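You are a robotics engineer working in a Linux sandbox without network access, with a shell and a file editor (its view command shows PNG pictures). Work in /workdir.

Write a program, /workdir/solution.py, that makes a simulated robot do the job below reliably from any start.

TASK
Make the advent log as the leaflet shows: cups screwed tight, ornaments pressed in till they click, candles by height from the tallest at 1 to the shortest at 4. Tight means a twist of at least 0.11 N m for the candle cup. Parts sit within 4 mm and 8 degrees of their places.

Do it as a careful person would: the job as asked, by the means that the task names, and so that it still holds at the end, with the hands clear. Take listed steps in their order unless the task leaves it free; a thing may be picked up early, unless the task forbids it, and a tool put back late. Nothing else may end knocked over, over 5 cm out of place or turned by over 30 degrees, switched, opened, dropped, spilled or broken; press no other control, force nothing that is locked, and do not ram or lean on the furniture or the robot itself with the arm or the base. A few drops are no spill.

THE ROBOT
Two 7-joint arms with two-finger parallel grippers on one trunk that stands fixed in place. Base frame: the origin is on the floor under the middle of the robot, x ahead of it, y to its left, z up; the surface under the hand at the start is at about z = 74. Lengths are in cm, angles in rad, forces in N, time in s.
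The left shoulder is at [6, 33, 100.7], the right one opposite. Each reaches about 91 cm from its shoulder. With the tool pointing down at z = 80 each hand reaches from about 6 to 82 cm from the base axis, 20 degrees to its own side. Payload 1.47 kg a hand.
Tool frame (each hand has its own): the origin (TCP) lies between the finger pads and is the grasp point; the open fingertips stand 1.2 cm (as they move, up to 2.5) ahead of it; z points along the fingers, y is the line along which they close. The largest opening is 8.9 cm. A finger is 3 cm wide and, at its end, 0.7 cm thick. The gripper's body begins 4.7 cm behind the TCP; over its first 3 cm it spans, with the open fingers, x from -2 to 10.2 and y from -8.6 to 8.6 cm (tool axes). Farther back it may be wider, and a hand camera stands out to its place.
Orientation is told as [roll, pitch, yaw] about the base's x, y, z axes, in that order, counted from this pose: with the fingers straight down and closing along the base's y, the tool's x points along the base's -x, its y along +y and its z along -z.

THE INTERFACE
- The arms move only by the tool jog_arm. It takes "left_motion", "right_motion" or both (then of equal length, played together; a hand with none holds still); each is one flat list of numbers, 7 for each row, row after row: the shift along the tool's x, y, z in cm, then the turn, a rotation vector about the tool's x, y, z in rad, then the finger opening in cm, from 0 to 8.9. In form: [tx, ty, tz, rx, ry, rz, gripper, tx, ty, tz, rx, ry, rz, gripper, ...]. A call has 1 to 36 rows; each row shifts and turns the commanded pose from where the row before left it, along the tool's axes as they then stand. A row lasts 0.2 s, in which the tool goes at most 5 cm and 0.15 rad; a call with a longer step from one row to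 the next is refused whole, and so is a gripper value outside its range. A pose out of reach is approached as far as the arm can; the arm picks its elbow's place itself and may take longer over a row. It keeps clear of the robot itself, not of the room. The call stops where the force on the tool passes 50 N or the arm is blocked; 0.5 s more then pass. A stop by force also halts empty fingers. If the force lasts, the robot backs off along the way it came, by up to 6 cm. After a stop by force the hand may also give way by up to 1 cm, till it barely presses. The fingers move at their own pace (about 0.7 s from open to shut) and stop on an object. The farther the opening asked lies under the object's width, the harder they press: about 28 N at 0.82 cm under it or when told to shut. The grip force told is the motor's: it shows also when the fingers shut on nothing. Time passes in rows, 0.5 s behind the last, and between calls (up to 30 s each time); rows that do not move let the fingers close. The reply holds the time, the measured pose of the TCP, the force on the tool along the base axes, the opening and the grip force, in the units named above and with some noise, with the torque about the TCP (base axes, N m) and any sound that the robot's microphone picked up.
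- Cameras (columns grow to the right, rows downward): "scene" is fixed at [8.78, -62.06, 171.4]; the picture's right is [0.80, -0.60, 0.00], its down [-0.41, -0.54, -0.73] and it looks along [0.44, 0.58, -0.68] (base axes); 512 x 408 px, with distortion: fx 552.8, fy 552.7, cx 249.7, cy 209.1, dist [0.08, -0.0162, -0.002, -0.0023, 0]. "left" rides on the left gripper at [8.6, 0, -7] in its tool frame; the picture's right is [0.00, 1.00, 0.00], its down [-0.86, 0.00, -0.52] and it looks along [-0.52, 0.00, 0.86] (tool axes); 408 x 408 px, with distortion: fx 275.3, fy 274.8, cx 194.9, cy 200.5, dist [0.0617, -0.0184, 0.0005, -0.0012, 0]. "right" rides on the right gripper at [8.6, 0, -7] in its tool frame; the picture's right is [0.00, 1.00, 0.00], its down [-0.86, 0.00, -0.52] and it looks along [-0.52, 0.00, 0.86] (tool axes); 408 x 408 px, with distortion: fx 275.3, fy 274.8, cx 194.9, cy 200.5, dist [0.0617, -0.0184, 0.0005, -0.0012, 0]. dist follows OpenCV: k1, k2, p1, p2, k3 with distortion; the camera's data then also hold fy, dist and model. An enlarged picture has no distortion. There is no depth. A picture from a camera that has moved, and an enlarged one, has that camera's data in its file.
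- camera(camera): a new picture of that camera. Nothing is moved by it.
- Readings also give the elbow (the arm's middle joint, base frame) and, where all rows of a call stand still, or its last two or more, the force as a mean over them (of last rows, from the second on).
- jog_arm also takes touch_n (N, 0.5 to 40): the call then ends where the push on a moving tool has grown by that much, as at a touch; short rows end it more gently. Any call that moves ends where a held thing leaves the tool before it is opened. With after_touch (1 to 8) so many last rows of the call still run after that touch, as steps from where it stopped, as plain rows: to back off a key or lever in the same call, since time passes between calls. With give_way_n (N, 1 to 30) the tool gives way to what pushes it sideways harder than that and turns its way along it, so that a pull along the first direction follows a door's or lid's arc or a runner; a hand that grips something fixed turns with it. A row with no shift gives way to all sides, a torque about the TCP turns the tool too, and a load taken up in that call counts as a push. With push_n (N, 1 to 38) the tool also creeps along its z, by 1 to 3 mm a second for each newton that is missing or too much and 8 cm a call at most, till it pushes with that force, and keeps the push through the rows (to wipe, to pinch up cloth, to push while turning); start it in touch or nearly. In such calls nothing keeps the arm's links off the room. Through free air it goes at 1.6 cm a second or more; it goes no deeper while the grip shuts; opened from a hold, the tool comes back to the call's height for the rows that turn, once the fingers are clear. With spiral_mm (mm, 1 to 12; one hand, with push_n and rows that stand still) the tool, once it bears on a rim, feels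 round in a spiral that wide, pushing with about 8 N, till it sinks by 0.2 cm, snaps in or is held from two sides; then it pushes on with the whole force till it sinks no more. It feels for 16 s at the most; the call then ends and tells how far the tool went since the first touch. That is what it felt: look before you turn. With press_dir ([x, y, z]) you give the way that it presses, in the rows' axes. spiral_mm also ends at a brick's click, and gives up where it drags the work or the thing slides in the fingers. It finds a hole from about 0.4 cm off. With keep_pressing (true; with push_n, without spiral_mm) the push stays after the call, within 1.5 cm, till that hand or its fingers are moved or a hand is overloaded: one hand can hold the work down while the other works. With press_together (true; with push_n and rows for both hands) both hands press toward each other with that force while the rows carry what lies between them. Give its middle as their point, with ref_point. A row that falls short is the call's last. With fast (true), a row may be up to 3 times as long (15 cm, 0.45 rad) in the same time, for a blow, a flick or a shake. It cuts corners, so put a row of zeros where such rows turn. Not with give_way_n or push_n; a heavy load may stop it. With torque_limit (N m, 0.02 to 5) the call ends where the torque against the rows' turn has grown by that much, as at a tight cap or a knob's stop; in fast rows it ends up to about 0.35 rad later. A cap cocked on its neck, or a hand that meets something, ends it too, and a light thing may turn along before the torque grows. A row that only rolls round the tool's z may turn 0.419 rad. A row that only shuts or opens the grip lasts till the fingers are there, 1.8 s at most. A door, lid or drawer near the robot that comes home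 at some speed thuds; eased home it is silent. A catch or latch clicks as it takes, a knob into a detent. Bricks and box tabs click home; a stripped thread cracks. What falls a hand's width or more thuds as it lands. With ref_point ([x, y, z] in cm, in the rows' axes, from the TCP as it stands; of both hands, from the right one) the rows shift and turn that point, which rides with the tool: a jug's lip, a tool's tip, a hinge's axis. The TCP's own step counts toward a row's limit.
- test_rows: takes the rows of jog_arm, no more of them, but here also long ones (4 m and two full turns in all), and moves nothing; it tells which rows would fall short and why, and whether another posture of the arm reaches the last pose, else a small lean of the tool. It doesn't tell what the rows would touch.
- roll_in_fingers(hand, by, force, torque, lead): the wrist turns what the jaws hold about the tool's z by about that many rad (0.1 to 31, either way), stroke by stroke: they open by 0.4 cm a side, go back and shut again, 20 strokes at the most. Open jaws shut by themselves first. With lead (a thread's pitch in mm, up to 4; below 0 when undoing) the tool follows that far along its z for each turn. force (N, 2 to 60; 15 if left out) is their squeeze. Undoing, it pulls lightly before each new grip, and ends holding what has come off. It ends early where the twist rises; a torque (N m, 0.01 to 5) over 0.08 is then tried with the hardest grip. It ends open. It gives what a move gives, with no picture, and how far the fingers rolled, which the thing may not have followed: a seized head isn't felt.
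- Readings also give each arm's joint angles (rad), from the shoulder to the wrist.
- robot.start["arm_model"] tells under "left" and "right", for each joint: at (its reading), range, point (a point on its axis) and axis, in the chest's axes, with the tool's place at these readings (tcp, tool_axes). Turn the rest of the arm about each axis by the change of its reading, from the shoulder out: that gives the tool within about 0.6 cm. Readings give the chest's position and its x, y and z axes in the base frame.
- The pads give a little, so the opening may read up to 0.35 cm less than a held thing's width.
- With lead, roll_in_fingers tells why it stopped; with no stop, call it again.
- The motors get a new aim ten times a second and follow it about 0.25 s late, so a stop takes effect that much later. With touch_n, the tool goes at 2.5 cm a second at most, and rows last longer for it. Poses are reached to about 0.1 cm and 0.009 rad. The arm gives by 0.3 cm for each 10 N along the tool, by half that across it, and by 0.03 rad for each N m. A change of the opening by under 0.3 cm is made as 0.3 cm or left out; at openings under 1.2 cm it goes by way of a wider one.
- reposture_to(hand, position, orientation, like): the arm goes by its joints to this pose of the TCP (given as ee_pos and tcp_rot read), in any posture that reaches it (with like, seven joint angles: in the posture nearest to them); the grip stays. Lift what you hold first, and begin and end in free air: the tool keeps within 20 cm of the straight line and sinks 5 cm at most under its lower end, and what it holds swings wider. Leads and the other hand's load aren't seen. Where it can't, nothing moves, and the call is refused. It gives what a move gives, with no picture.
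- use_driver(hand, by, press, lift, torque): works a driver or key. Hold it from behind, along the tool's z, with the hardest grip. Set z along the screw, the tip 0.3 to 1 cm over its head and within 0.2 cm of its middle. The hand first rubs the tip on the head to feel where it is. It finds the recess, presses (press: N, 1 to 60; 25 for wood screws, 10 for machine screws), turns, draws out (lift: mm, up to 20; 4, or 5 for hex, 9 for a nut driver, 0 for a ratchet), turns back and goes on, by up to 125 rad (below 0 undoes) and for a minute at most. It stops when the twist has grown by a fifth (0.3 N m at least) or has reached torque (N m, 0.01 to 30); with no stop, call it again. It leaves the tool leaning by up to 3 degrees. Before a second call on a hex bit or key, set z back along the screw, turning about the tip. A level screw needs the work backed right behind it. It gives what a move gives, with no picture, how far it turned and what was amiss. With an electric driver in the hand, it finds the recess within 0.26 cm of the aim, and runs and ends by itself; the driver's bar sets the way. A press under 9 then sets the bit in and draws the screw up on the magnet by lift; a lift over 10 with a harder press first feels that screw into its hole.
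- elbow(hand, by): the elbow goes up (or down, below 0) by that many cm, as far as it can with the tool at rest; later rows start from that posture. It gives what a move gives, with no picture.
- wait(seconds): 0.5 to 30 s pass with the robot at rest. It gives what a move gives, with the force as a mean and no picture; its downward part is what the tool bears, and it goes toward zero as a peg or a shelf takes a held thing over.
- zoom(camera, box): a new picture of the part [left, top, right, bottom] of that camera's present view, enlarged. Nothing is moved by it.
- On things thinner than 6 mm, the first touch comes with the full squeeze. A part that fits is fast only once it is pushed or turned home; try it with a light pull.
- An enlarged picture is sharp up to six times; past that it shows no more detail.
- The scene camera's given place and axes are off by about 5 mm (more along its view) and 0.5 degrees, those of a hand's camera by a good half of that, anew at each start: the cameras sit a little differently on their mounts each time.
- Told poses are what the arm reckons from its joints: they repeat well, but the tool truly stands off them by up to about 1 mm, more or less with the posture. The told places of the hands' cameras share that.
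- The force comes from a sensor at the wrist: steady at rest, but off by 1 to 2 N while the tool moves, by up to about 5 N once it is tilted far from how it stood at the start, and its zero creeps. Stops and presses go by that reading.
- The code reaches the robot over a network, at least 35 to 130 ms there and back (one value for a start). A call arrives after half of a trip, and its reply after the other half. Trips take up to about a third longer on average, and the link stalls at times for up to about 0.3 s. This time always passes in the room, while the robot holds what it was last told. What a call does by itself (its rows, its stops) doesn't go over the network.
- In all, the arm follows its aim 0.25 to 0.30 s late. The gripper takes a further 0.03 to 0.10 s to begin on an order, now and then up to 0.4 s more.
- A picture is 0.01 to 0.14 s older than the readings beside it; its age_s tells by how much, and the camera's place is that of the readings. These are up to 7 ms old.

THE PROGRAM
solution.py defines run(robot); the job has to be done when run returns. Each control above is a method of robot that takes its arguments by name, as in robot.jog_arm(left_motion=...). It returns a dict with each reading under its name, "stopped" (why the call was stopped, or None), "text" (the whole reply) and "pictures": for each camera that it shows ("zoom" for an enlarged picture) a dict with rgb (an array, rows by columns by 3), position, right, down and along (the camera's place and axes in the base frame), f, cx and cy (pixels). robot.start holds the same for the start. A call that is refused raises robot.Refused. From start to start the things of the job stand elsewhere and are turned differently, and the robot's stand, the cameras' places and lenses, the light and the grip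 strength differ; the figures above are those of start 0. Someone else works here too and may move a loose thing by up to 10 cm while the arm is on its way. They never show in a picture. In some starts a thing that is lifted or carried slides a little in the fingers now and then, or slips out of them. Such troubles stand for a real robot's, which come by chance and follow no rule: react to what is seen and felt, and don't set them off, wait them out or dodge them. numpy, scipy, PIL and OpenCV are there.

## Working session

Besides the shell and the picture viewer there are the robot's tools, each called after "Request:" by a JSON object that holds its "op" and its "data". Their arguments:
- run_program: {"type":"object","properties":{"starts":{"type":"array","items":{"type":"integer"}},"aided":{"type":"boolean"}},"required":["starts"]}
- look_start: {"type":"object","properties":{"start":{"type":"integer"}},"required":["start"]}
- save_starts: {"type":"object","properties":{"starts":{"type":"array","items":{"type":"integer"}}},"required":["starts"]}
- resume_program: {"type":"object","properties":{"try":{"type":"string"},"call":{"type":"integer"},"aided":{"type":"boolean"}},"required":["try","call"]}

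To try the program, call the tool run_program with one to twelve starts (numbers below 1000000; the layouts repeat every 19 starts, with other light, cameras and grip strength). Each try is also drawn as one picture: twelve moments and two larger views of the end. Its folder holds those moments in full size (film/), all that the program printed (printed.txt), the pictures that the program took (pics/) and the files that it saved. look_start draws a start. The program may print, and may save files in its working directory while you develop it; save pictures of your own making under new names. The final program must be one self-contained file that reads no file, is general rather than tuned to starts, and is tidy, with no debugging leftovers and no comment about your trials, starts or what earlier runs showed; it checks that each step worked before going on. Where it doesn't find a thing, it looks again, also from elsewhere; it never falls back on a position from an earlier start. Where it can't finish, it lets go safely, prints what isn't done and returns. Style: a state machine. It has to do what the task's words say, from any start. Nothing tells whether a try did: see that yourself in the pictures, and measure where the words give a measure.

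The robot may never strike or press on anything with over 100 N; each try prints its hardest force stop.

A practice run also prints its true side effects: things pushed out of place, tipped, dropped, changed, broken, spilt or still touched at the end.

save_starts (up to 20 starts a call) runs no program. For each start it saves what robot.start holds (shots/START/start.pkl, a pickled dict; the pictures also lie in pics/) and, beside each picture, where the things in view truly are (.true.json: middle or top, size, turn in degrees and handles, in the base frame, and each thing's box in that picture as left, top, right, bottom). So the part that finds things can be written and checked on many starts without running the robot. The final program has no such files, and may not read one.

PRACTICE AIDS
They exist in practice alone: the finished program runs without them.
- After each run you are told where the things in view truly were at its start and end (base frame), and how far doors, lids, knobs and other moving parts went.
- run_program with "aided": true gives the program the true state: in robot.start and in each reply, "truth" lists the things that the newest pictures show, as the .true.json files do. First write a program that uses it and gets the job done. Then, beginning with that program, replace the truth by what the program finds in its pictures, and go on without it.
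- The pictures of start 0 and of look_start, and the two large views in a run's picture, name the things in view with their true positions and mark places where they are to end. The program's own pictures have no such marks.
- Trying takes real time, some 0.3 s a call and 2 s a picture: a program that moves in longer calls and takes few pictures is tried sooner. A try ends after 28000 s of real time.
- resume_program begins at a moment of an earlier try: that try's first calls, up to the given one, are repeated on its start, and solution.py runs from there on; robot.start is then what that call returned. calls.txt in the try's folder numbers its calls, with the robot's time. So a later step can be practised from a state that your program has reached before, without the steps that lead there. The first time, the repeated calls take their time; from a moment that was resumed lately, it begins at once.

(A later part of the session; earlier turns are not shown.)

```bash
cd /workdir && cat src/g_plan.py
```

```text
# ---------------------------------------------------------------- room to move

PAD_MARGIN, BODY_MARGIN, ARM_MARGIN = 0.1, 0.4, 1.0
SIDE_LIMIT, FAR_LIMIT = 56.0, 97.0
FAR = 4.0


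class Room:
    """What an arm has to keep clear of."""

    def __init__(self, solids, balls=np.zeros((0, 4))):
        self.solids, self.balls = solids, balls

    def gap(self, balls):
        """The least distance of each set of balls from anything, up to FAR."""
        x, y, z, radius = balls.reshape(-1, 4).T.astype(np.float32)
        gap = np.minimum(np.minimum(z - TABLE + 0.05, np.minimum(SIDE_LIMIT - y, FAR_LIMIT - x)) - radius, FAR)
        points, low, size = np.stack([x, y, z], 1), z - radius - FAR, radius + FAR
        for solid in self.solids:
            extent = np.abs(solid.pose.R) @ (solid.half if len(solid.half) == 3 else (solid.half[0], *solid.half))
            (cx, cy, cz), (ex, ey, ez) = solid.pose.p, extent
            near = np.flatnonzero((low < cz + ez) & (abs(x - cx) < size + ex) & (abs(y - cy) < size + ey))
            gap[near] = np.minimum(gap[near], solid.distance(points[near]) - radius[near])
        if len(self.balls):
            near = np.flatnonzero((radius > 1.5) & np.all(abs(points - self.balls[:, :3].mean(0))
                                                         < np.ptp(self.balls[:, :3], axis=0) + 12, 1))
            apart = cdist(points[near], self.balls[:, :3]) - self.balls[:, 3] - 1.5
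            gap[near] = np.minimum(gap[near], apart.min(1) - radius[near])
        return gap.reshape(balls.shape[:-1]).min(-1)


def padded_hand(width, load=None):
    """The hand's balls with their margins, and those of what it holds."""
    balls = [pad_balls(width) + [0, 0, 0, PAD_MARGIN], body_balls(width) + [0, 0, 0, BODY_MARGIN]]
    return np.vstack(balls + ([] if load is None else [load]))


def part_balls(kind, pose):
    """A part in that pose, as balls."""
    balls = []
    for solid in kind.solids:
        radius, half = solid.half
        reach = max(half - radius / 2, 0)
        centres = (pose @ solid.pose)(np.outer(np.linspace(-reach, reach, 1 + math.ceil(2 * reach)), UP))
        balls.append(np.c_[centres, np.full(len(centres), radius)])
    return np.vstack(balls)


def posture_gaps(arm, room, q, hand):
    p, R, _, _ = arm.forward(q)
    return np.minimum(room.gap(placed_balls(hand, p, R)), room.gap(arm.arm_balls(q)) - ARM_MARGIN)


def postures(arm, room, p, R):
    """For tool poses: a posture for each, and its strain (infinite where there is none with room for the arm)."""
    q, reached = arm.inverse(p, R)
    reached &= room.gap(arm.arm_balls(q)) > ARM_MARGIN
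    return q, np.where(reached, arm.strain(q), np.inf)


def line_posture(arm, room, q, goal, hand=None):
    """The posture after a straight move of the tool from posture q; None if the move does not work."""
    p = np.linspace(arm.tool_at(q).p, goal.p, 5)[1:]
    R = np.tile(goal.R, (len(p), 1, 1))
    path, reached = arm.inverse(p, R, q)
    inside = np.all((path > arm.limits[:, 0] + 0.03) & (path < arm.limits[:, 1] - 0.03)) and path[:, 3].min() > 0.5
    clear = hand is None or room.gap(placed_balls(hand, p, R)).min() > -0.05
    return path[-1] if reached.all() and inside and clear else None


def raised(arm, q, height):
    """A posture with the tool that much higher, drawn back toward the shoulder as far as it has to be."""
    if not height:
        return q
    pose = arm.tool_at(q)
    back = unit((arm.shoulder - pose.p) * [1, 1, 0])
    p = pose.p + UP * height + np.outer([0, 2, 4, 7, 10, 14], back)
    options, reached = arm.inverse(p, np.tile(pose.R, (len(p), 1, 1)), q)
    reached &= (options[:, 3] > 0.6) & np.all((options > arm.limits[:, 0] + 0.02) & (options < arm.limits[:, 1] - 0.02), 1)
    return options[reached.argmax()] if reached.any() else None


def find_way(arm, room, start, goal, hand, home):
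    """Postures to pass, joint by joint, from start to goal; None if there is no way."""
    ends = np.array([start, goal])
    gaps, places = posture_gaps(arm, room, ends, hand), arm.forward(ends)[0]
    least = np.minimum(gaps, 0.6 * gaps) - 0.05

    def clear(a, b):
        path = np.linspace(a, b, 3 + int(np.abs(b - a).max() / 0.04))
        p = arm.forward(path)[0]
        swing = np.linalg.norm(p - np.linspace(p[0], p[-1], len(p)), axis=1).max()
        wanted = np.minimum((least + 0.12 * cdist(p, places)).min(1), 1.8)
        return (swing < 17 and p[:, 2].min() > p[[0, -1], 2].min() - 4
                and np.all(posture_gaps(arm, room, path, hand) > wanted))

    lifted = [q for end in ends for height in (3, 6, 10, 15, 22) if (q := raised(arm, end, height)) is not None]
    high = [home, *lifted[2::2], *ends]
    mixed = [np.where(joints, a, b) for a, b in itertools.permutations(high, 2)
             for joints in (np.arange(7) == 0, np.arange(7) == 6)]
    stops = np.array([*ends, home, *lifted, *mixed])
    stops = stops[np.r_[True, True, posture_gaps(arm, room, stops[2:], hand) > least.min()]]
    lengths = cdist(stops, stops, 'chebyshev') + cdist(*[arm.forward(stops)[0]] * 2) / 25 + 0.4
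    clear_leg = functools.cache(lambda i, j: clear(stops[i], stops[j]))
    for _ in range(250):
        reach, before = dijkstra(lengths, indices=0, return_predecessors=True)
        if np.isinf(reach[1]):
            break
        way = [1]
        while way[0]:
            way.insert(0, before[way[0]])
        blocked = [leg for leg in zip(way, way[1:]) if not clear_leg(*leg)]
        if not blocked:
            return stops[way[1:]]
        lengths[tuple(zip(*blocked))] = np.inf
    return None


def viewpoint(point, distance, yaw, elevation):
    """The tool pose whose camera looks at the point from that distance and direction."""
    R = turn(UP * yaw) @ turn([0, elevation - math.asin(CAMERA_ON_TOOL.axis[2]), 0]) @ FINGERS_DOWN
    return Pose(point - R @ (CAMERA_ON_TOOL.axis * distance + CAMERA_ON_TOOL.p), R)


def screened(room, point, eyes):
    """How badly things get in the way when the point is seen from each of the eyes, from 0 to 1."""
    along = np.geomspace(1.0, 18, 16)
    lines = point + unit(eyes - point)[:, None] * along[:, None]
    gaps = [solid.distance(lines) for solid in room.solids]
    gaps.append((cdist(lines.reshape(-1, 3), room.balls[:, :3]) - room.balls[:, 3]).min(1).reshape(lines.shape[:2]))
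    return ramp(np.min(gaps, 0) / np.minimum(0.25 * along, 1.5), 1, 0).max(1)


def best_viewpoint(arm, room, screens, point, seen_from, distances):
    """(cost, posture) for a clear look at the point, across the lines along which it has been seen."""
    poses = [arm.pose] + [viewpoint(point, *way) for way in itertools.product(
        distances, np.radians(np.arange(0, 360, 15)), np.radians((25, 38, 52, 68)))]
    p, R = np.array([pose.p for pose in poses]), np.array([pose.R for pose in poses])
    q, cost = postures(arm, room, p, R)
    q[0], cost[0] = arm.q, 0 if arm.box_round(point, 1, rim=0.2) else np.inf
    eyes = p + R @ CAMERA_ON_TOOL.p
    cost += np.linalg.norm(eyes - point, axis=1) / 20 + 0.4 * np.abs(q - arm.q).max(1) + 0.5 * (np.arange(len(q)) > 0)
    cost += 6 * screened(screens, point, eyes)
    cost += np.where(room.gap(placed_balls(padded_hand(arm.width), p, R)) > 2, 0, np.inf)
    for eye in seen_from:
        cost += 5 * (unit(eyes - point) @ unit(eye - point)) ** 2
    return cost.min(), q[cost.argmin()]


# ---------------------------------------------------------------- ways to hold a part

SPINS = np.radians(np.arange(0, 360, 15))
LEANS = (0, 7, 14, 22, 32, 45, 55, 63, 69, 75, 83, 92, 103, 115, 130, 145, 160, 180)
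BACK_OFF = 7.0
PEG_ENTRY = 0.6


@dataclass
class Grip:
    """A place on a part where the pads can close."""
    height: float
    width: float
    depths: tuple           # how far the fingertips may reach past it
    spins: tuple = None     # from which sides, in degrees; None for all
    cost: float = 0.0


def grips_of(kind):
    if kind is STAR:
        return [Grip(8.3, 0.79, (1.0, 2.0), (0, 180)), Grip(9.12, 4.87, (0.15, 0.28, 0.8), (90, 270), 1.0),
                Grip(4.4, 0.55, (0.35, 1.0), None, 1.0), Grip(1.7, 1.55, (0.3, 0.55, 1.0), None, 1.5)]
    if kind in CANDLES:
        return [Grip(max(kind.length - 2.6, 3.0), 1.97, (0.5, 1.0, 1.6))]
    return [{CUP: Grip(2.7, 2.9, (0.6, 1.2, 1.9)), CONE: Grip(2.5, 2.88, (0.5, 0.85, 1.2)),
             TOADSTOOL: Grip(3.2, 3.28, (0.5, 1.0, 1.5))}[kind]]


@dataclass
class Holds:
    """Tool poses in a part's frame: one row for each way to hold it, one column for each spin round its axis."""
    p: np.ndarray
    R: np.ndarray
    width: np.ndarray
    cost: np.ndarray

    @property
    def lean(self):
        return angle_between(self.R[:, 0, :, 2], -UP)

    def pose(self, index):
        return Pose(self.p[index], self.R[index])


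@functools.cache
def holds_of(kind):
    poses, widths, costs = [], [], []
    for grip in grips_of(kind):
        sides = np.where(np.isin(np.degrees(SPINS).round(), grip.spins) | (grip.spins is None), 0, np.inf)
        for lean, side, depth, off in itertools.product(LEANS, (0, np.pi), grip.depths, (0, -0.3, 0.3, -0.7, 0.7)):
            if not (lean in (0, 180) and (side or off)):
                R = turn([0, math.radians(lean), 0]) @ FINGERS_DOWN @ turn(UP * side)
                poses.append(Pose(UP * grip.height - R @ [off, 0, fingertip(grip.width) - depth], R))
                widths.append(grip.width)
                costs.append(sides + grip.cost + min(0.9 / depth, 3.0) + abs(off) + min(lean, 90) / 45)
    spins = turn(np.outer(SPINS, UP))
    holds = Holds(np.einsum('sij,hj->hsi', spins, [pose.p for pose in poses]),
                  spins @ np.array([pose.R for pose in poses])[:, None], np.array(widths), np.array(costs))
    for width in set(widths):
        rows = holds.width == width
        balls = placed_balls(padded_hand(width + 0.6), holds.p[rows], holds.R[rows])
        gap = np.min([solid.distance(balls[..., :3]) for solid in kind.solids], 0) - balls[..., 3]
        holds.cost[rows] += np.where(gap.min(-1) > -0.05, 0, np.inf)
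    return holds


class Station:
    """What each hold costs one arm with the part in one pose, and the posture and opening that go with it."""

    def __init__(self, arm, room, kind, pose, wanted):
        self.arm, self.room, self.kind, self.pose, self.holds = arm, room, kind, pose, holds_of(kind)
        p, R = pose(self.holds.p), pose.R @ self.holds.R
        self.cost, self.opening = np.full(p.shape[:2], np.inf), np.zeros(p.shape[:2])
        self.q = np.zeros((*p.shape[:2], 7))
        wanted = (wanted & np.isfinite(self.holds.cost) & (R[..., 2, 2] < 0.06)
                  & (np.linalg.norm(p - 24 * R[..., 2] - arm.shoulder, axis=-1) < 74))
        for width in set(self.holds.width):
            rows = wanted & (self.holds.width == width)[:, None]
            rows[rows] = Room([]).gap(placed_balls(padded_hand(width), p[rows], R[rows])) > 0
            shut = room.gap(placed_balls(padded_hand(width), p[rows], R[rows]))
            rows[rows], shut = shut > 0, shut[shut > 0]
            for play, price in ((0.7, 1.5), (1.5, 0.0)):
                gap = np.minimum(shut, room.gap(placed_balls(padded_hand(width + play), p[rows], R[rows])))
                cost = np.where(gap > 0, price + 1.5 * ramp(gap, 0.5, 0), np.inf)
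                self.opening[rows] = np.where(cost < self.cost[rows], width + play, self.opening[rows])
                self.cost[rows] = np.minimum(cost, self.cost[rows])
        rows = np.isfinite(self.cost)
        if rows.any():
            self.q[rows], strain = postures(arm, room, p[rows], R[rows])
            self.cost[rows] += strain + 2.5 * (1 + R[rows][:, 2, 2]) + ramp(-arm.side * pose.p[1], 8, 18)

    def tool(self, index):
        return self.pose @ self.holds.pose(index)

    def before(self, index):
        """The posture from which the open hand comes in along its axis; None if it cannot."""
        tool = self.tool(index)
        return line_posture(self.arm, self.room, self.q[index], tool.shifted(-BACK_OFF * tool.axis),
                            padded_hand(self.opening[index]))

    def above(self, index):
        """The posture with the part lifted clear; None if it cannot be lifted."""
        return line_posture(self.arm, self.room, self.q[index], self.tool(index).shifted(UP * lift_of(self.kind)),
                            padded_hand(self.holds.width[index[0]]))

    def works(self, index):
        if self.before(index) is None or self.above(index) is None:
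            self.cost[index] = np.inf
        return np.isfinite(self.cost[index])


def lift_of(kind):
    return 3.2 if kind in CANDLES else 2.4


# ---------------------------------------------------------------- choosing the next move

@dataclass
class Goal:
    """A pose to bring a part to."""
    pose: Pose
    depth: float = 0.0      # how far it has then sunk into a hole or a cup, or over a stud
    slot: Slot = None
    lean: float = np.pi     # how far the hand may lean from the part's axis


@dataclass
class Transfer:
    cost: float
    part: Part
    goal: Goal
    pick: Station
    take: tuple
    place: Station
    put: tuple


def best_transfer(part, goal, pick):
    """The cheapest hold that works both where the part is and at its goal; None if there is none."""
    rows = np.isfinite(pick.cost).any(1) & (pick.holds.lean < goal.lean)
    if not rows.any():
        return None
    place = Station(pick.arm, pick.room, part.kind, goal.pose, rows[:, None])
    keyed = part.kind is STAR and (goal.slot or not goal.depth)
    spins = np.arange(len(SPINS))
    extra = np.where(bool(keyed) & ((spins[:, None] - spins) % (len(SPINS) // 2) > 0), np.inf, 0)
    extra = extra + 0.1 * np.abs(pick.q[:, :, None, 6] - place.q[:, None, :, 6])
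    for _ in range(60):
        cost = (pick.cost + pick.holds.cost)[:, :, None] + place.cost[:, None, :] + extra
        hold, take, put = peak(-cost)
        if not np.isfinite(cost[hold, take, put]):
            break
        if pick.works((hold, take)) and place.works((hold, put)):
            return Transfer(cost[hold, take, put], part, goal, pick, (hold, take), place, (hold, put))
    return None


class Planner:
    """Finds a part's next move: to its slot, else to stand upright elsewhere, to lie better or to lie in the open."""

    def __init__(self, scene, rooms, part):
        self.scene, self.rooms, self.part, self.kind = scene, rooms, part, part.kind
        self.levels = (self.slot_goals, self.upright_goals, self.lying_goals, self.open_goals)

    def picks(self, pose):
        return [Station(arm, room, self.kind, pose, True) for arm, room in self.rooms.items()]

    def start(self):
        return self.picks(self.part.frame)

    def vacant(self, pose):
        return all(np.linalg.norm((part.pose.p - pose.p)[:2]) > 2 for part in self.scene.parts if part is not self.part)

    def slot_goals(self, _):
        rise, depth = {'cup': (THREAD_LENGTH, STUD_HEIGHT - THREAD_LENGTH),
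                       'candle': (0, CUP_RIM - CUP_FLOOR)}.get(self.kind.family, (PEG_LENGTH - PEG_ENTRY, PEG_ENTRY))
        return [Goal(self.scene.seat(slot).shifted(UP * rise), depth, slot, 0.6 if self.kind is CUP else np.pi)
                for slot in self.scene.slots if slot.kind is self.kind and not slot.part
                and (self.kind in CANDLES or self.vacant(self.scene.seat(slot)))]

    def in_the_open(self, arm, R):
        """The goal of resting on the table, turned as given, where there is most room."""
        spots = grid(np.arange(36, 50, 2.0), np.arange(6, 40, 2.0) * arm.side, [TABLE + 1])
        room = np.min([solid.distance(spots) for solid in self.rooms[arm].solids], 0)
        merit = np.minimum(room, 11) - 0.1 * np.linalg.norm(spots - [46, 20 * arm.side, TABLE], axis=1)
        x, y, _ = spots[merit.argmax()] - R[:, 2] * self.kind.length / 2
        return Goal(Pose(np.array([x, y, TABLE - (self.kind.corners @ R[2]).min()]), R))

    def upright_goals(self, arm):
        if self.kind.family in ('cup', 'candle'):
            return [self.in_the_open(arm, np.eye(3))]
        holes = [self.scene.seat(slot) for slot in self.scene.slots if slot.kind.name in HOLES]
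        return [Goal(hole.shifted(UP * (PEG_LENGTH - PEG_ENTRY)), PEG_ENTRY) for hole in holes if self.vacant(hole)]

    def lying_goals(self, arm):
        return [self.in_the_open(arm, leaning(self.kind.lying, heading, np.pi / 2)) for heading in SPINS[::3]]

    def open_goals(self, arm):
        goals = [self.in_the_open(arm, turn(UP * heading) @ self.part.frame.R) for heading in SPINS[::6]]
        return [goal for goal in goals if np.linalg.norm(goal.pose.p - self.part.pose.p) > 6]

    def transfers(self, picks, goals_for):
        found = (best_transfer(self.part, goal, pick) for pick in picks if np.isfinite(pick.cost).any()
                 for goal in goals_for(pick.arm))
        return sorted(filter(None, found), key=lambda transfer: transfer.cost)

    def best(self, level):
        """The cheapest move to a goal of that level from which the part can go on to a better one."""
        for transfer in self.transfers(self.start, self.levels[level]):
            if level in (0, 3):
                return transfer
            onward = self.picks(left_at(transfer).frame)
            if any(self.transfers(onward, goals_for) for goals_for in self.levels[:level]):
                return transfer
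        return None


def left_at(transfer):
    """The part as it will rest at its goal."""
    pose = transfer.place.tool(transfer.put) @ transfer.place.holds.pose(transfer.take).inverse()
    if transfer.goal.depth == PEG_ENTRY:
        pose = pose.shifted(UP * (PEG_ENTRY - PEG_LENGTH + 0.1))
    return Part(transfer.part.kind, pose)


@dataclass
class Nudge:
    """A push with the shut fingers: the posture above its start, the tool's pose at its start and its stroke."""
    cost: float
    arm: Arm
    q: np.ndarray
    tool: Pose
    stroke: np.ndarray


def best_nudge(rooms, part, stroke=4.0):
    """A push that brings a part out of a place where it cannot be taken; None if there is none."""
    body, hand = part_balls(part.kind, part.pose), padded_hand(0)
    ways = turn(np.outer(SPINS, UP))[:, :, 0]
    options = []
    for arm, room in rooms.items():
        slid = body[:, :3] + ways[:, None, None] * np.linspace(0, stroke, 6)[:, None, None]
        gaps = np.min([solid.distance(slid) for solid in room.solids], 0) - body[:, 3]
        usable = gaps.min((1, 2)) > min(gaps[0, 0].min(), 0) - 0.15
        outward = unit(np.cross(part.middle - arm.shoulder, UP))
        for way, spare in zip(ways[usable], gaps[usable, -1].min(1)):
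            aims = grid(np.arange(1.5, 7, 0.5), np.arange(TABLE + 0.3, part.pose(part.kind.corners)[:, 2].max() - 0.4, 0.25),
                        np.arange(4) * np.pi / 2 + math.atan2(way[1], way[0]), np.radians((0, 15, 30)))
            R = turn(np.outer(aims[:, 3], outward)) @ turn(np.outer(aims[:, 2], UP)) @ FINGERS_DOWN
            p = np.c_[part.middle[:2] - np.outer(aims[:, 0], way[:2]), aims[:, 1]] - R[:, :, 2] * fingertip(0)
            apart = Room(part.solids).gap(placed_balls(hand, p, R))
            near = (apart > 0.15) & (apart < 0.8)
            p, R, cost = p[near], R[near], aims[near, 1] + 2 * aims[near, 3] - min(spare, 3) + 0.1 * way[0]
            for move in (UP * 2, UP * 4, *(way * k for k in np.linspace(0, stroke + 0.5, 4))):
                cost = cost + np.where(room.gap(placed_balls(hand, p + move, R)) > 0.05, 0, np.inf)
            if np.isfinite(cost).any():
                q, strain = postures(arm, room, p + UP * 4, R)
                cost = cost + strain + postures(arm, room, p + way * stroke, R)[1]
                k = cost.argmin()
                options.append(Nudge(cost[k], arm, q[k], Pose(p[k], R[k]), way * (stroke + 0.5)))
    return min((nudge for nudge in options if np.isfinite(nudge.cost)), key=lambda nudge: nudge.cost, default=None)


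ABOVE = 4.0


def from_above(arm, room, point, opening, leans):
    """Ways to put the fingertips on a point from above.

    For each lean, over nearly a full clockwise turn: the tool's poses, the postures above them and their strains."""
    heading = math.atan2(*(point - arm.shoulder)[1::-1])
    for lean in np.radians(leans):
        R = turn(np.outer(heading - span(2.8, 0.1), UP)) @ turn([0, -lean, 0]) @ turn(UP * np.pi) @ FINGERS_DOWN
        p = point - R[:, :, 2] * fingertip(opening)
        q, strain = postures(arm, room, p - ABOVE * R[:, :, 2], R)
        strain += postures(arm, room, p, R)[1]
        strain += np.where(room.gap(placed_balls(padded_hand(opening), p, R)) > 0, 10 * lean, np.inf)
        yield [Pose(*pose) for pose in zip(p, R)], q, strain


def longest_run(usable):
    runs = [list(run) for good, run in itertools.groupby(range(len(usable)), usable.__getitem__) if good]
    return max(runs, key=len, default=[])
```

```bash
cd /workdir && cat src/i_job.py dbg.py build.sh ed.py
```

```text
# ---------------------------------------------------------------- the job

TIGHT = 0.135
HARDEST_PUSH = 42.0
MOST_TROUBLES = 14


class Job:
    """The state machine. Each state is a method that does one step, checks it and gives the next state."""

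    def __init__(self, robot):
        self.refused = robot.Refused
        self.bench = Bench(robot)
        self.scene = self.bench.scene
        self.troubles = 0
        self.misses = 0         # how often the part in hand has failed to go in
        self.arm = None         # the arm at work
        self.slot = None        # the slot being fastened
        self.stuck = []         # parts that cannot be taken where they lie
        self.transfer = None    # the move under way
        self.tool = None        # where the tool goes next
        self.way_out = None     # while the fingers are among things: where they are free again
        self.taken_at = None    # where the tool took the part that it holds
        self.held = None        # that part's pose in the tool's frame

    def run(self):
        state = self.survey
        while state:
            try:
                state = state()
            except (Trouble, self.refused) as trouble:
                print(f'{state.__name__}: {trouble}')
                self.troubles += 1
                state = self.recover if self.troubles < MOST_TROUBLES else self.give_up

    # ---- finding out what to do

    def survey(self):
        bench, scene = self.bench, self.scene
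        wholes, views = bench.look_round(*SURVEY_AIMS[0])
        close = bench.locate_log(views)
        scene.boards, scene.leaflet = find_furniture(wholes, scene.log)
        require(scene.leaflet, 'the leaflet is not to be seen')
        placed = [slot for slot in scene.slots if slot.part]
        scene.parts = [slot.part for slot in placed]
        for slot in placed:
            if not bench.confirm(slot.part, close):
                scene.parts.remove(slot.part)
                slot.part, slot.fast = None, False
        scene.parts += find_parts(views + close, scene, scene.missing, scene.parts)
        for aim in SURVEY_AIMS[1:]:
            if scene.missing:
                views += bench.look_round(*aim)[1]
                scene.parts += find_parts(views + close, scene, scene.missing, scene.parts)
        for part in scene.loose_parts:
            scene.take_in(part)
        return self.choose

    def choose(self):
        scene = self.scene
        slots = [slot for slot in scene.slots if not slot.fast]
        if not slots:
            return self.inspect
        slots = [slot for slot in slots if slot.kind.family == slots[0].kind.family]
        for self.slot in slots:
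            if self.slot.part:
                return self.screw if self.slot.kind is CUP else self.press
        parts = [part for part in scene.loose_parts if any(part.kind is slot.kind for slot in slots)]
        require(parts, f'no {slots[0].kind.name} is to be seen')
        for part in parts:
            if part.tilt > 0.1 and not part.views:
                self.bench.examine(part)
        parts.sort(key=lambda part: (part.tilt < 0.1, part.kind.length))
        planners = [Planner(scene, self.bench.rooms(part), part) for part in parts]
        for level, planner in itertools.product(range(4), planners):
            self.transfer = planner.best(level)
            if self.transfer:
                return self.approach
        self.stuck = parts
        return self.nudge

    # ---- moving a part

    def approach(self):
        part, pick, take = self.transfer.part, self.transfer.pick, self.transfer.take
        self.go(pick.arm, pick.before(take), pick.opening[take])
        pose = self.look_again(part, f'the {part.kind.name} is not where it was')
        shift = (pose(UP * part.kind.body) - part.middle) * [1, 1, 0]
        self.tool, part.pose = pick.tool(take).shifted(shift), pose
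        return self.grasp if np.linalg.norm(shift) < 0.5 else self.choose

    def grasp(self):
        arm, part, holds = self.arm, self.transfer.part, self.transfer.pick.holds
        self.reach_in(self.tool)
        arm.grip(0)
        require(abs(arm.width - holds.width[self.transfer.take[0]]) < 0.45, f'the {part.kind.name} was not caught well')
        self.taken_at, self.held, self.misses = arm.pose, arm.pose.inverse() @ part.frame, 0
        self.scene.parts.remove(part)
        self.way_out = None
        came_free = arm.shift(UP * lift_of(part.kind), step=0.5, touch_n=12)
        require(arm.holding, f'the {part.kind.name} has slipped out')
        require(came_free, f'the {part.kind.name} did not come free')
        return self.carry

    def carry(self):
        transfer = self.transfer
        self.bench.travel(self.arm, transfer.place.above(transfer.put), part_balls(transfer.part.kind, self.held))
        require(self.arm.holding, f'the {transfer.part.kind.name} has slipped out')
        self.tool = transfer.place.tool(transfer.put)
        return self.align if transfer.goal.pose.axis[2] > 0.99 else self.lower

    def align(self):
        """Measures how the part sits in the fingers, and aims it at its goal."""
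        arm, bench, goal, kind = self.arm, self.bench, self.transfer.goal, self.transfer.part.kind
        part, watcher = Part(kind, arm.pose @ self.held), bench.other(arm)
        bench.face(watcher, part.pose.p, [arm.eye.p], distances=(30, 38))
        views = [bench.read(bench.close_up(eye, part.pose(UP * kind.length / 2), kind.length + 4), part, held=True)
                 for eye in (arm, watcher)]
        if goal.depth:
            on_log = self.scene.log.inverse() @ goal.pose
            bench.follow_log([bench.close_up(eye, goal.pose.p, 3 * LOG_RADIUS) for eye in (arm, watcher)])
            goal.pose = self.scene.log @ on_log
        pose = fit_part(kind, part.pose, views, None, trust=2000)
        require(convincing(support(views, kind, pose, None), 3.0), f'the {kind.name} has shifted in the fingers')
        self.held = arm.pose.inverse() @ pose
        twist = np.cross(pose.axis, UP)
        if kind is STAR and goal.slot:
            twist += UP * ((yaw_of(goal.pose) - yaw_of(pose) + np.pi / 2) % np.pi - np.pi / 2)
        self.tool = arm.pose.turned(twist, pose.p).shifted(goal.pose.p - pose.p)
        bench.park(watcher)
        return self.lower

    def lower(self):
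        arm, goal, kind = self.arm, self.transfer.goal, self.transfer.part.kind
        arm.move(self.tool.shifted(UP * (goal.depth + 0.6)))
        arm.move(self.tool.shifted(-UP * (0.0 if goal.depth == PEG_ENTRY else 0.4)), step=0.15, touch_n=4)
        if arm.holding and goal.depth and arm.pose.p[2] - self.tool.p[2] > 0.25:
            arm.rest(3, push_n=8, spiral_mm=4, press_dir=(-UP @ arm.pose.R).tolist())
        require(arm.holding, f'the {kind.name} has slipped out')
        if arm.pose.p[2] - self.tool.p[2] < (0.25 if goal.depth else 1.5):
            return self.release
        self.misses += 1
        require(self.misses < 3, f'the {kind.name} does not go down')
        arm.move(self.tool.shifted(UP * lift_of(kind)))
        return self.align if goal.depth else self.lower

    def release(self):
        arm, transfer, part = self.arm, self.transfer, self.transfer.part
        part.pose, part.views = self.scene.resting(part.kind, arm.pose @ self.held, transfer.goal.depth), []
        self.scene.parts.append(part)
        self.way_out = arm.aim.shifted(-BACK_OFF * arm.aim.axis)
        self.let_go(transfer.place.opening[transfer.put])
        if part.tilt < 0.1:
            part.pose = self.look_again(part, f'the {part.kind.name} did not stay where it was put')
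            self.scene.take_in(part)
        return self.choose

    def nudge(self):
        """Pushes a part that cannot be taken to where there is more room."""
        nudge = next(filter(None, (best_nudge(self.bench.rooms(part), part) for part in self.stuck)), None)
        require(nudge, f'no way to take the {self.stuck[0].kind.name}')
        self.go(nudge.arm, nudge.q, 0)
        self.reach_in(nudge.tool)
        self.arm.shift(nudge.stroke, step=0.3, touch_n=5)
        self.arm.shift(-0.1 * nudge.stroke)
        self.way_out = self.arm.aim.shifted(UP * ABOVE)
        self.let_go(0)
        self.troubles += 1
        return self.survey

    # ---- fastening

    def screw(self):
        """Turns the cup down its stud in long strokes, and tightens it with a short one."""
        cup, opening = self.slot.part, 4.0
        point = self.scene.seat(self.slot).p + UP * (CUP_RIM - 1.3)
        options = [(strain[run].mean() - len(run) / 6, arm, poses[run[0]], q[run[0]], 0.1 * (len(run) - 1))
                   for arm, room in self.bench.rooms(cup).items()
                   for poses, q, strain in from_above(arm, room, point, opening, (0, 5, 10, 15, 20))
                   if len(run := longest_run(np.isfinite(strain))) > 8]
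        require(options, f'no room to turn {self.slot.name}')
        _, arm, first, q, stroke = min(options, key=lambda option: option[0])
        self.go(arm, q, opening)
        off = (self.look_again(cup, f'{self.slot.name} is not on its stud').p - point) * [1, 1, 0]
        require(np.linalg.norm(off) < 0.4, f'{self.slot.name} is not on its stud')
        first = first.shifted(off)
        self.reach_in(first)
        turned, seated = 0.0, False
        while not self.slot.fast:
            require(turned < 1.6 * 2 * np.pi * THREAD_LENGTH / THREAD_LEAD, f'{self.slot.name} does not get tight')
            arm.move(first)
            slack = arm.torque[2]
            arm.grip(0)
            require(abs(arm.width - 2.9) < 0.3, f'{self.slot.name} was not caught well')
            seated = seated or not arm.twist(stroke, lead=THREAD_LEAD, torque_limit=0.06)
            if seated and clockwise(first, arm.pose) < stroke - 0.6:
                arm.twist(0.8, step=0.04, torque_limit=float(TIGHT + 0.02 - np.clip(slack - arm.torque[2], 0, 0.1)))
                arm.rest(3)
                self.slot.fast = slack - arm.torque[2] > TIGHT
            turned += max(clockwise(first, arm.pose), 0.5)
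            arm.grip(opening)
            if not self.slot.fast:
                arm.twist(-clockwise(first, arm.aim))
        cup.pose = self.scene.seat(self.slot)
        self.way_out = arm.aim.shifted(-ABOVE * arm.aim.axis)
        self.let_go(opening)
        return self.choose

    def press(self):
        """Pushes on the ornament with shut fingers till it clicks, holding them plumb against the arm's give."""
        part = self.slot.part
        top = self.scene.seat(self.slot).p + UP * part.kind.length
        options = [(strain[k] + 0.3 * np.abs(q[k] - arm.q).max() + (arm is not self.arm), arm, poses[k], q[k])
                   for arm, room in self.bench.rooms(part).items()
                   for poses, q, strain in from_above(arm, room, top, 0, (0, 4, 8, 13, 17))
                   for k in np.flatnonzero(np.isfinite(strain))]
        require(options, f'no room to press the {self.slot.name}')
        _, arm, pose, q = min(options, key=lambda option: option[0])
        self.go(arm, q, 0)
        self.way_out = pose.shifted(-ABOVE * pose.axis)
        arm.move(pose.shifted(UP * 1.0))
        slack, clicks, drift = arm.force, arm.clicks, np.zeros(3)
        arm.move(pose.shifted(-0.2 * UP), step=0.15, touch_n=3)
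        while arm.clicks == clicks and (arm.force - slack)[2] < HARDEST_PUSH and pose.p[2] - arm.pose.p[2] < 0.8:
            require(pose.p[2] - arm.aim.p[2] < 7, f'the {self.slot.name} does not give')
            off = (pose.p - arm.pose.p) * [1, 1, 0]
            drift += 0.4 * off
            arm.shift(drift + 0.6 * off - 0.25 * UP)
        self.slot.fast = arm.clicks > clicks
        arm.move(pose.shifted(UP * 0.3), step=0.5)
        self.let_go(0)
        require(self.slot.fast, f'the {self.slot.name} did not click')
        part.pose = part.pose.shifted(UP * (top[2] - part.kind.length - part.pose.p[2]))
        return self.choose

    # ---- the end, and what to do when a step fails

    def inspect(self):
        bench = self.bench
        for arm in bench.arms:
            bench.park(arm)
        views = [bench.close_up(arm, self.scene.log.p + UP * 5, 2.6 * LOG_RADIUS) for arm in bench.arms]
        for slot in self.scene.slots:
            pose = bench.confirm(slot.part, views)
            require(pose and self.scene.fits(slot, pose), f'the {slot.name} is not in its place')
        return self.finish

    def recover(self):
        """Puts back what is held and draws the hand away, for a new look at everything."""
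        arm = self.arm
        if self.held and arm.holding:
            pick, take = self.transfer.pick, self.transfer.take
            arm.shift(UP * lift_of(pick.kind), touch_n=12)
            self.bench.travel(arm, pick.above(take), part_balls(pick.kind, self.held))
            arm.move(self.taken_at, step=0.2, touch_n=4)
            self.way_out = arm.aim.shifted(-BACK_OFF * arm.aim.axis)
        if self.way_out:
            self.let_go(arm.width + 0.8 if arm.holding else arm.opening)
        self.held = None
        return self.survey

    def give_up(self):
        try:
            self.recover()
            for arm in self.bench.arms:
                self.bench.park(arm)
        except (Trouble, self.refused) as trouble:
            print(f'give_up: {trouble}')
        return self.finish

    def finish(self):
        left = [slot.name for slot in self.scene.slots if not slot.fast]
        print('Not done: ' + ', '.join(left) if left else 'The advent log is made.')
        return None

    # ---- what several states do alike

    def go(self, arm, q, opening):
        self.arm = arm
        self.bench.free(arm)
        arm.grip(opening)
        self.bench.travel(arm, q)

    def look_again(self, part, otherwise):
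        pose = self.bench.confirm(part, [self.bench.close_up(self.arm, part.middle, part.kind.length + 5)])
        require(pose, otherwise)
        return pose

    def reach_in(self, tool):
        arm, self.way_out = self.arm, self.arm.aim
        if not arm.move(tool, step=0.5, touch_n=6):
            require(np.linalg.norm(arm.pose.p - tool.p) < 0.35, 'the fingers met something on their way in')
            arm.shift(-0.15 * tool.axis)

    def let_go(self, opening):
        self.arm.grip(opening)
        self.arm.move(self.way_out, step=1.0)
        self.way_out = self.held = None


def clockwise(first, pose):
    """How far the tool has turned from its first pose, seen from above."""
    return (yaw_of(first) - yaw_of(pose) + 0.3) % (2 * np.pi) - 0.3


def run(robot):
    Job(robot).run()


# ======================= DEV ONLY =======================
import time as _time, pickle as _pk, traceback as _tb
np.set_printoptions(precision=2, suppress=True, linewidth=200)
_LOG = open('dbg.txt', 'w')
def D(*a):
    print(*a, file=_LOG); _LOG.flush()
_S = {'t': 0, 'truth': {}, 'n': 0, 'calls': 0, 'job': None}
_TN = {'cup': 'candle cup', 'cone': 'frosted cone', 'toadstool': 'wooden toadstool', 'star': 'star pick'}
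def _err(kind, pose):
    T = [t for t in _S.get('last') or [] if t['name'] == _TN.get(kind.name, kind.name)]
    c = pose(UP * kind.length / 2)
    if not T: return 'c %s tilt %.1f' % (c, np.degrees(angle_between(pose.axis, UP)))
    t = min(T, key=lambda t: np.linalg.norm(c - t['centre']))
    return 'c %s err %s tilt %.1f true %s' % (c, c - t['centre'], np.degrees(angle_between(pose.axis, UP)), t.get('tilt'))
def _draw(tag, views, kind, poses):
    ims = []
    for v in views:
        im = np.ascontiguousarray(v.rgb[..., ::-1])
        for pose, col in zip(poses, ((255, 128, 0), (0, 255, 0))):
            if pose is None: continue
            for _, P, _ in outline(v, visible_pieces(kind, pose, None)):
                for u in v.project(P): cv2.circle(im, (int(np.clip(u[0], -99, 999) * 16), int(np.clip(u[1], -99, 999) * 16)), 20, col, -1, cv2.LINE_AA, 4)
        ims.append(cv2.resize(im, (360, 360), interpolation=cv2.INTER_AREA))
    _S['n'] += 1
    sc = _S['job'].scene
    _pk.dump(dict(kind=kind.name, poses=[q and (q.p, q.R) for q in poses], truth=_S.get('last'), scene=_pack(sc), views=[(v.call, v.camera.white, v.camera.mount.p, v.camera.mount.R, v.robot_balls.astype(np.float32)) for v in views]), open('d%03d.pkl' % _S['n'], 'wb'))
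    cv2.imwrite('d%03d_%s_%s.jpg' % (_S['n'], tag, kind.name.replace(' ', '')), np.hstack(ims))
    return _S['n']
def _pack(sc): return ((sc.log.p, sc.log.R), [(b.p, b.R) for b in sc.boards], (sc.leaflet.p, sc.leaflet.R), [(p.kind.name, p.pose.p, p.pose.R) for p in sc.parts])
_vinit = View.__init__
def _vi(self, *a): _vinit(self, *a); self.call = _S['calls']
View.__init__ = _vi
class _Spy:
    def __init__(s, robot): s.r = robot; s.start = robot.start; s.Refused = robot.Refused
    def __getattr__(s, name):
        def call(**k):
            r = getattr(s.r, name)(**k); _S['calls'] += 1
            if r.get('truth'): _S['last'] = r['truth']
            if name != 'zoom':
                _S['t'] = r['time']; h = k.get('hand') or ('left' if 'left_motion' in k else 'right')
                o = {a: b for a, b in k.items() if a not in ('left_motion', 'right_motion', 'hand', 'like', 'position', 'orientation', 'press_dir', 'ref_point')}
                ex = [l for l in r['text'].split('\n') if l.startswith('heard') or 'went since' in l]
                D('      #%d %.0f %s %s' % (_S['calls'], r['time'], name[:3], h[0]), o or '', r[h + '_ee_pos'], np.degrees(r[h + '_tcp_rot']).round(), 'F', r[h + '_wrist_force'], 'Tz', r[h + '_ft_torque'][2], 'w', r[h + '_width'], (r['stopped'] or '').split(';')[0].replace('the force on the tool changed by as much as was asked', 'TOUCH').replace('the torque grew by the amount asked', 'TORQUE').replace(' hand)', ')'), ex or '')
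            return r
        return call
def _wrap_state(name):
    f = getattr(Job, name)
    @functools.wraps(f)
    def g(self):
        D('%s t=%.0f cpu=%.0f' % (name.upper(), _S['t'], _time.process_time()))
        try: nxt = f(self)
        except Exception as e:
            D('  !!', name, repr(e))
            if not isinstance(e, (Trouble, self.refused)): D(_tb.format_exc())
            raise
        sc = self.scene
        if name == 'survey':
            D('  log', sc.log.p, np.degrees(yaw_of(sc.log)).round(1), 'boards', len(sc.boards), 'leaflet', sc.leaflet.p, 'parts', len(sc.parts), [(a.camera.mount.p, rotvec_of(a.camera.mount.R) * 57) for a in self.bench.arms])
            for p in sc.parts: D('   ', p.kind.name, p.middle, round(np.degrees(p.tilt)))
        if name in ('survey', 'choose'):
            _pk.dump(_pack(sc), open('scene_%04d.pkl' % _S['t'], 'wb'))
        if name == 'choose' and nxt.__name__ == 'approach':
            b = self.transfer; H = b.pick.holds; gl = b.goal; p = b.part
            D('  PLAN', p.kind.name, p.middle.round(), round(np.degrees(p.tilt)), b.pick.arm.hand, '->', 'SLOT' if gl.slot else 'hole' if gl.depth else 'up' if gl.pose.axis[2] > .9 else 'lie', gl.pose.p.round(1), 'lean', round(np.degrees(H.lean[b.take[0]])), 'w', H.width[b.take[0]], 'hold', H.p[b.take[0], 0], 'cost %.1f = %.1f %.1f %.1f' % (b.cost, H.cost[b.take], b.pick.cost[b.take], b.place.cost[b.put]))
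        if STOP(self, name, nxt): return None
        return nxt
    setattr(Job, name, g)
for _n in ('survey', 'choose', 'approach', 'grasp', 'carry', 'align', 'lower', 'release', 'screw', 'press', 'nudge', 'inspect', 'recover', 'give_up', 'finish'):
    if hasattr(Job, _n): _wrap_state(_n)
_confirm, _examine, _fit_part, _fit_log = Bench.confirm, Bench.examine, fit_part, fit_log
def _c(self, part, views):
    pose = _confirm(self, part, views)
    n = _draw('confirm', views, part.kind, [part.pose, pose])
    D('  confirm d%d' % n, part.kind.name, *(('moved', pose.p - part.pose.p, _err(part.kind, pose), support(views, part.kind, pose, self.scene)) if pose else ('NONE', support(views, part.kind, part.pose, self.scene))))
    return pose
def _e(self, part):
    old = part.pose
    _examine(self, part)
    D('  examine d%d' % _draw('examine', part.views, part.kind, [old, part.pose]), part.kind.name, _err(part.kind, part.pose), support(part.views, part.kind, part.pose, self.scene))
def fit_part(kind, pose, views, scene, *a, **k):
    new = _fit_part(kind, pose, views, scene, *a, **k)
    if scene is None:
        D('  inhand d%d' % _draw('inhand', views, kind, [pose, new]), kind.name, 'foot moved', new.p - pose.p, 'axis', np.degrees(new.axis[:2]), 'yaw %.1f' % np.degrees(yaw_of(new) - yaw_of(pose)), _err(kind, new), support(views, kind, new, None))
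    return new
def fit_log(views, log, *a):
    new, n = _fit_log(views, log, *a)
    D('  log n', n, 'moved', new.p - log.p, '%.2f' % np.degrees(yaw_of(new) - yaw_of(log)))
    return new, n
Bench.confirm, Bench.examine = _c, _e
def STOP(job, name, nxt): return job.troubles >= 6
def run(robot):
    _S['job'] = Job(_Spy(robot)); _S['job'].run()
    print('t %.0f cpu %.0f' % (_S['t'], _time.process_time()))
#!/bin/sh
cd /workdir; cat src/*.py > solution.py
[ "$1" = dev ] && cat dbg.py $2 >> solution.py
python3 -m py_compile solution.py && wc -l solution.py
def sub(p,*pairs):
    p='/workdir/'+p; s=open(p).read()
    for a,b in zip(pairs[::2],pairs[1::2]):
        assert s.count(a)==1,(p,s.count(a),a)
        s=s.replace(a,b)
    open(p,'w').write(s)
def cut(p,start,end,new):
    p='/workdir/'+p; s=open(p).read(); assert s.count(start)==1,(p,s.count(start),start); i=s.index(start); j=s.index(end,i) if end else len(s)
    open(p,'w').write(s[:i]+new+s[j:])
```

```bash
cd /workdir && ./build.sh dev && ls runs | tail -5
```

```text
2089 solution.py
010_start207
010_start208
011_start0
011_start16
011_start4
```

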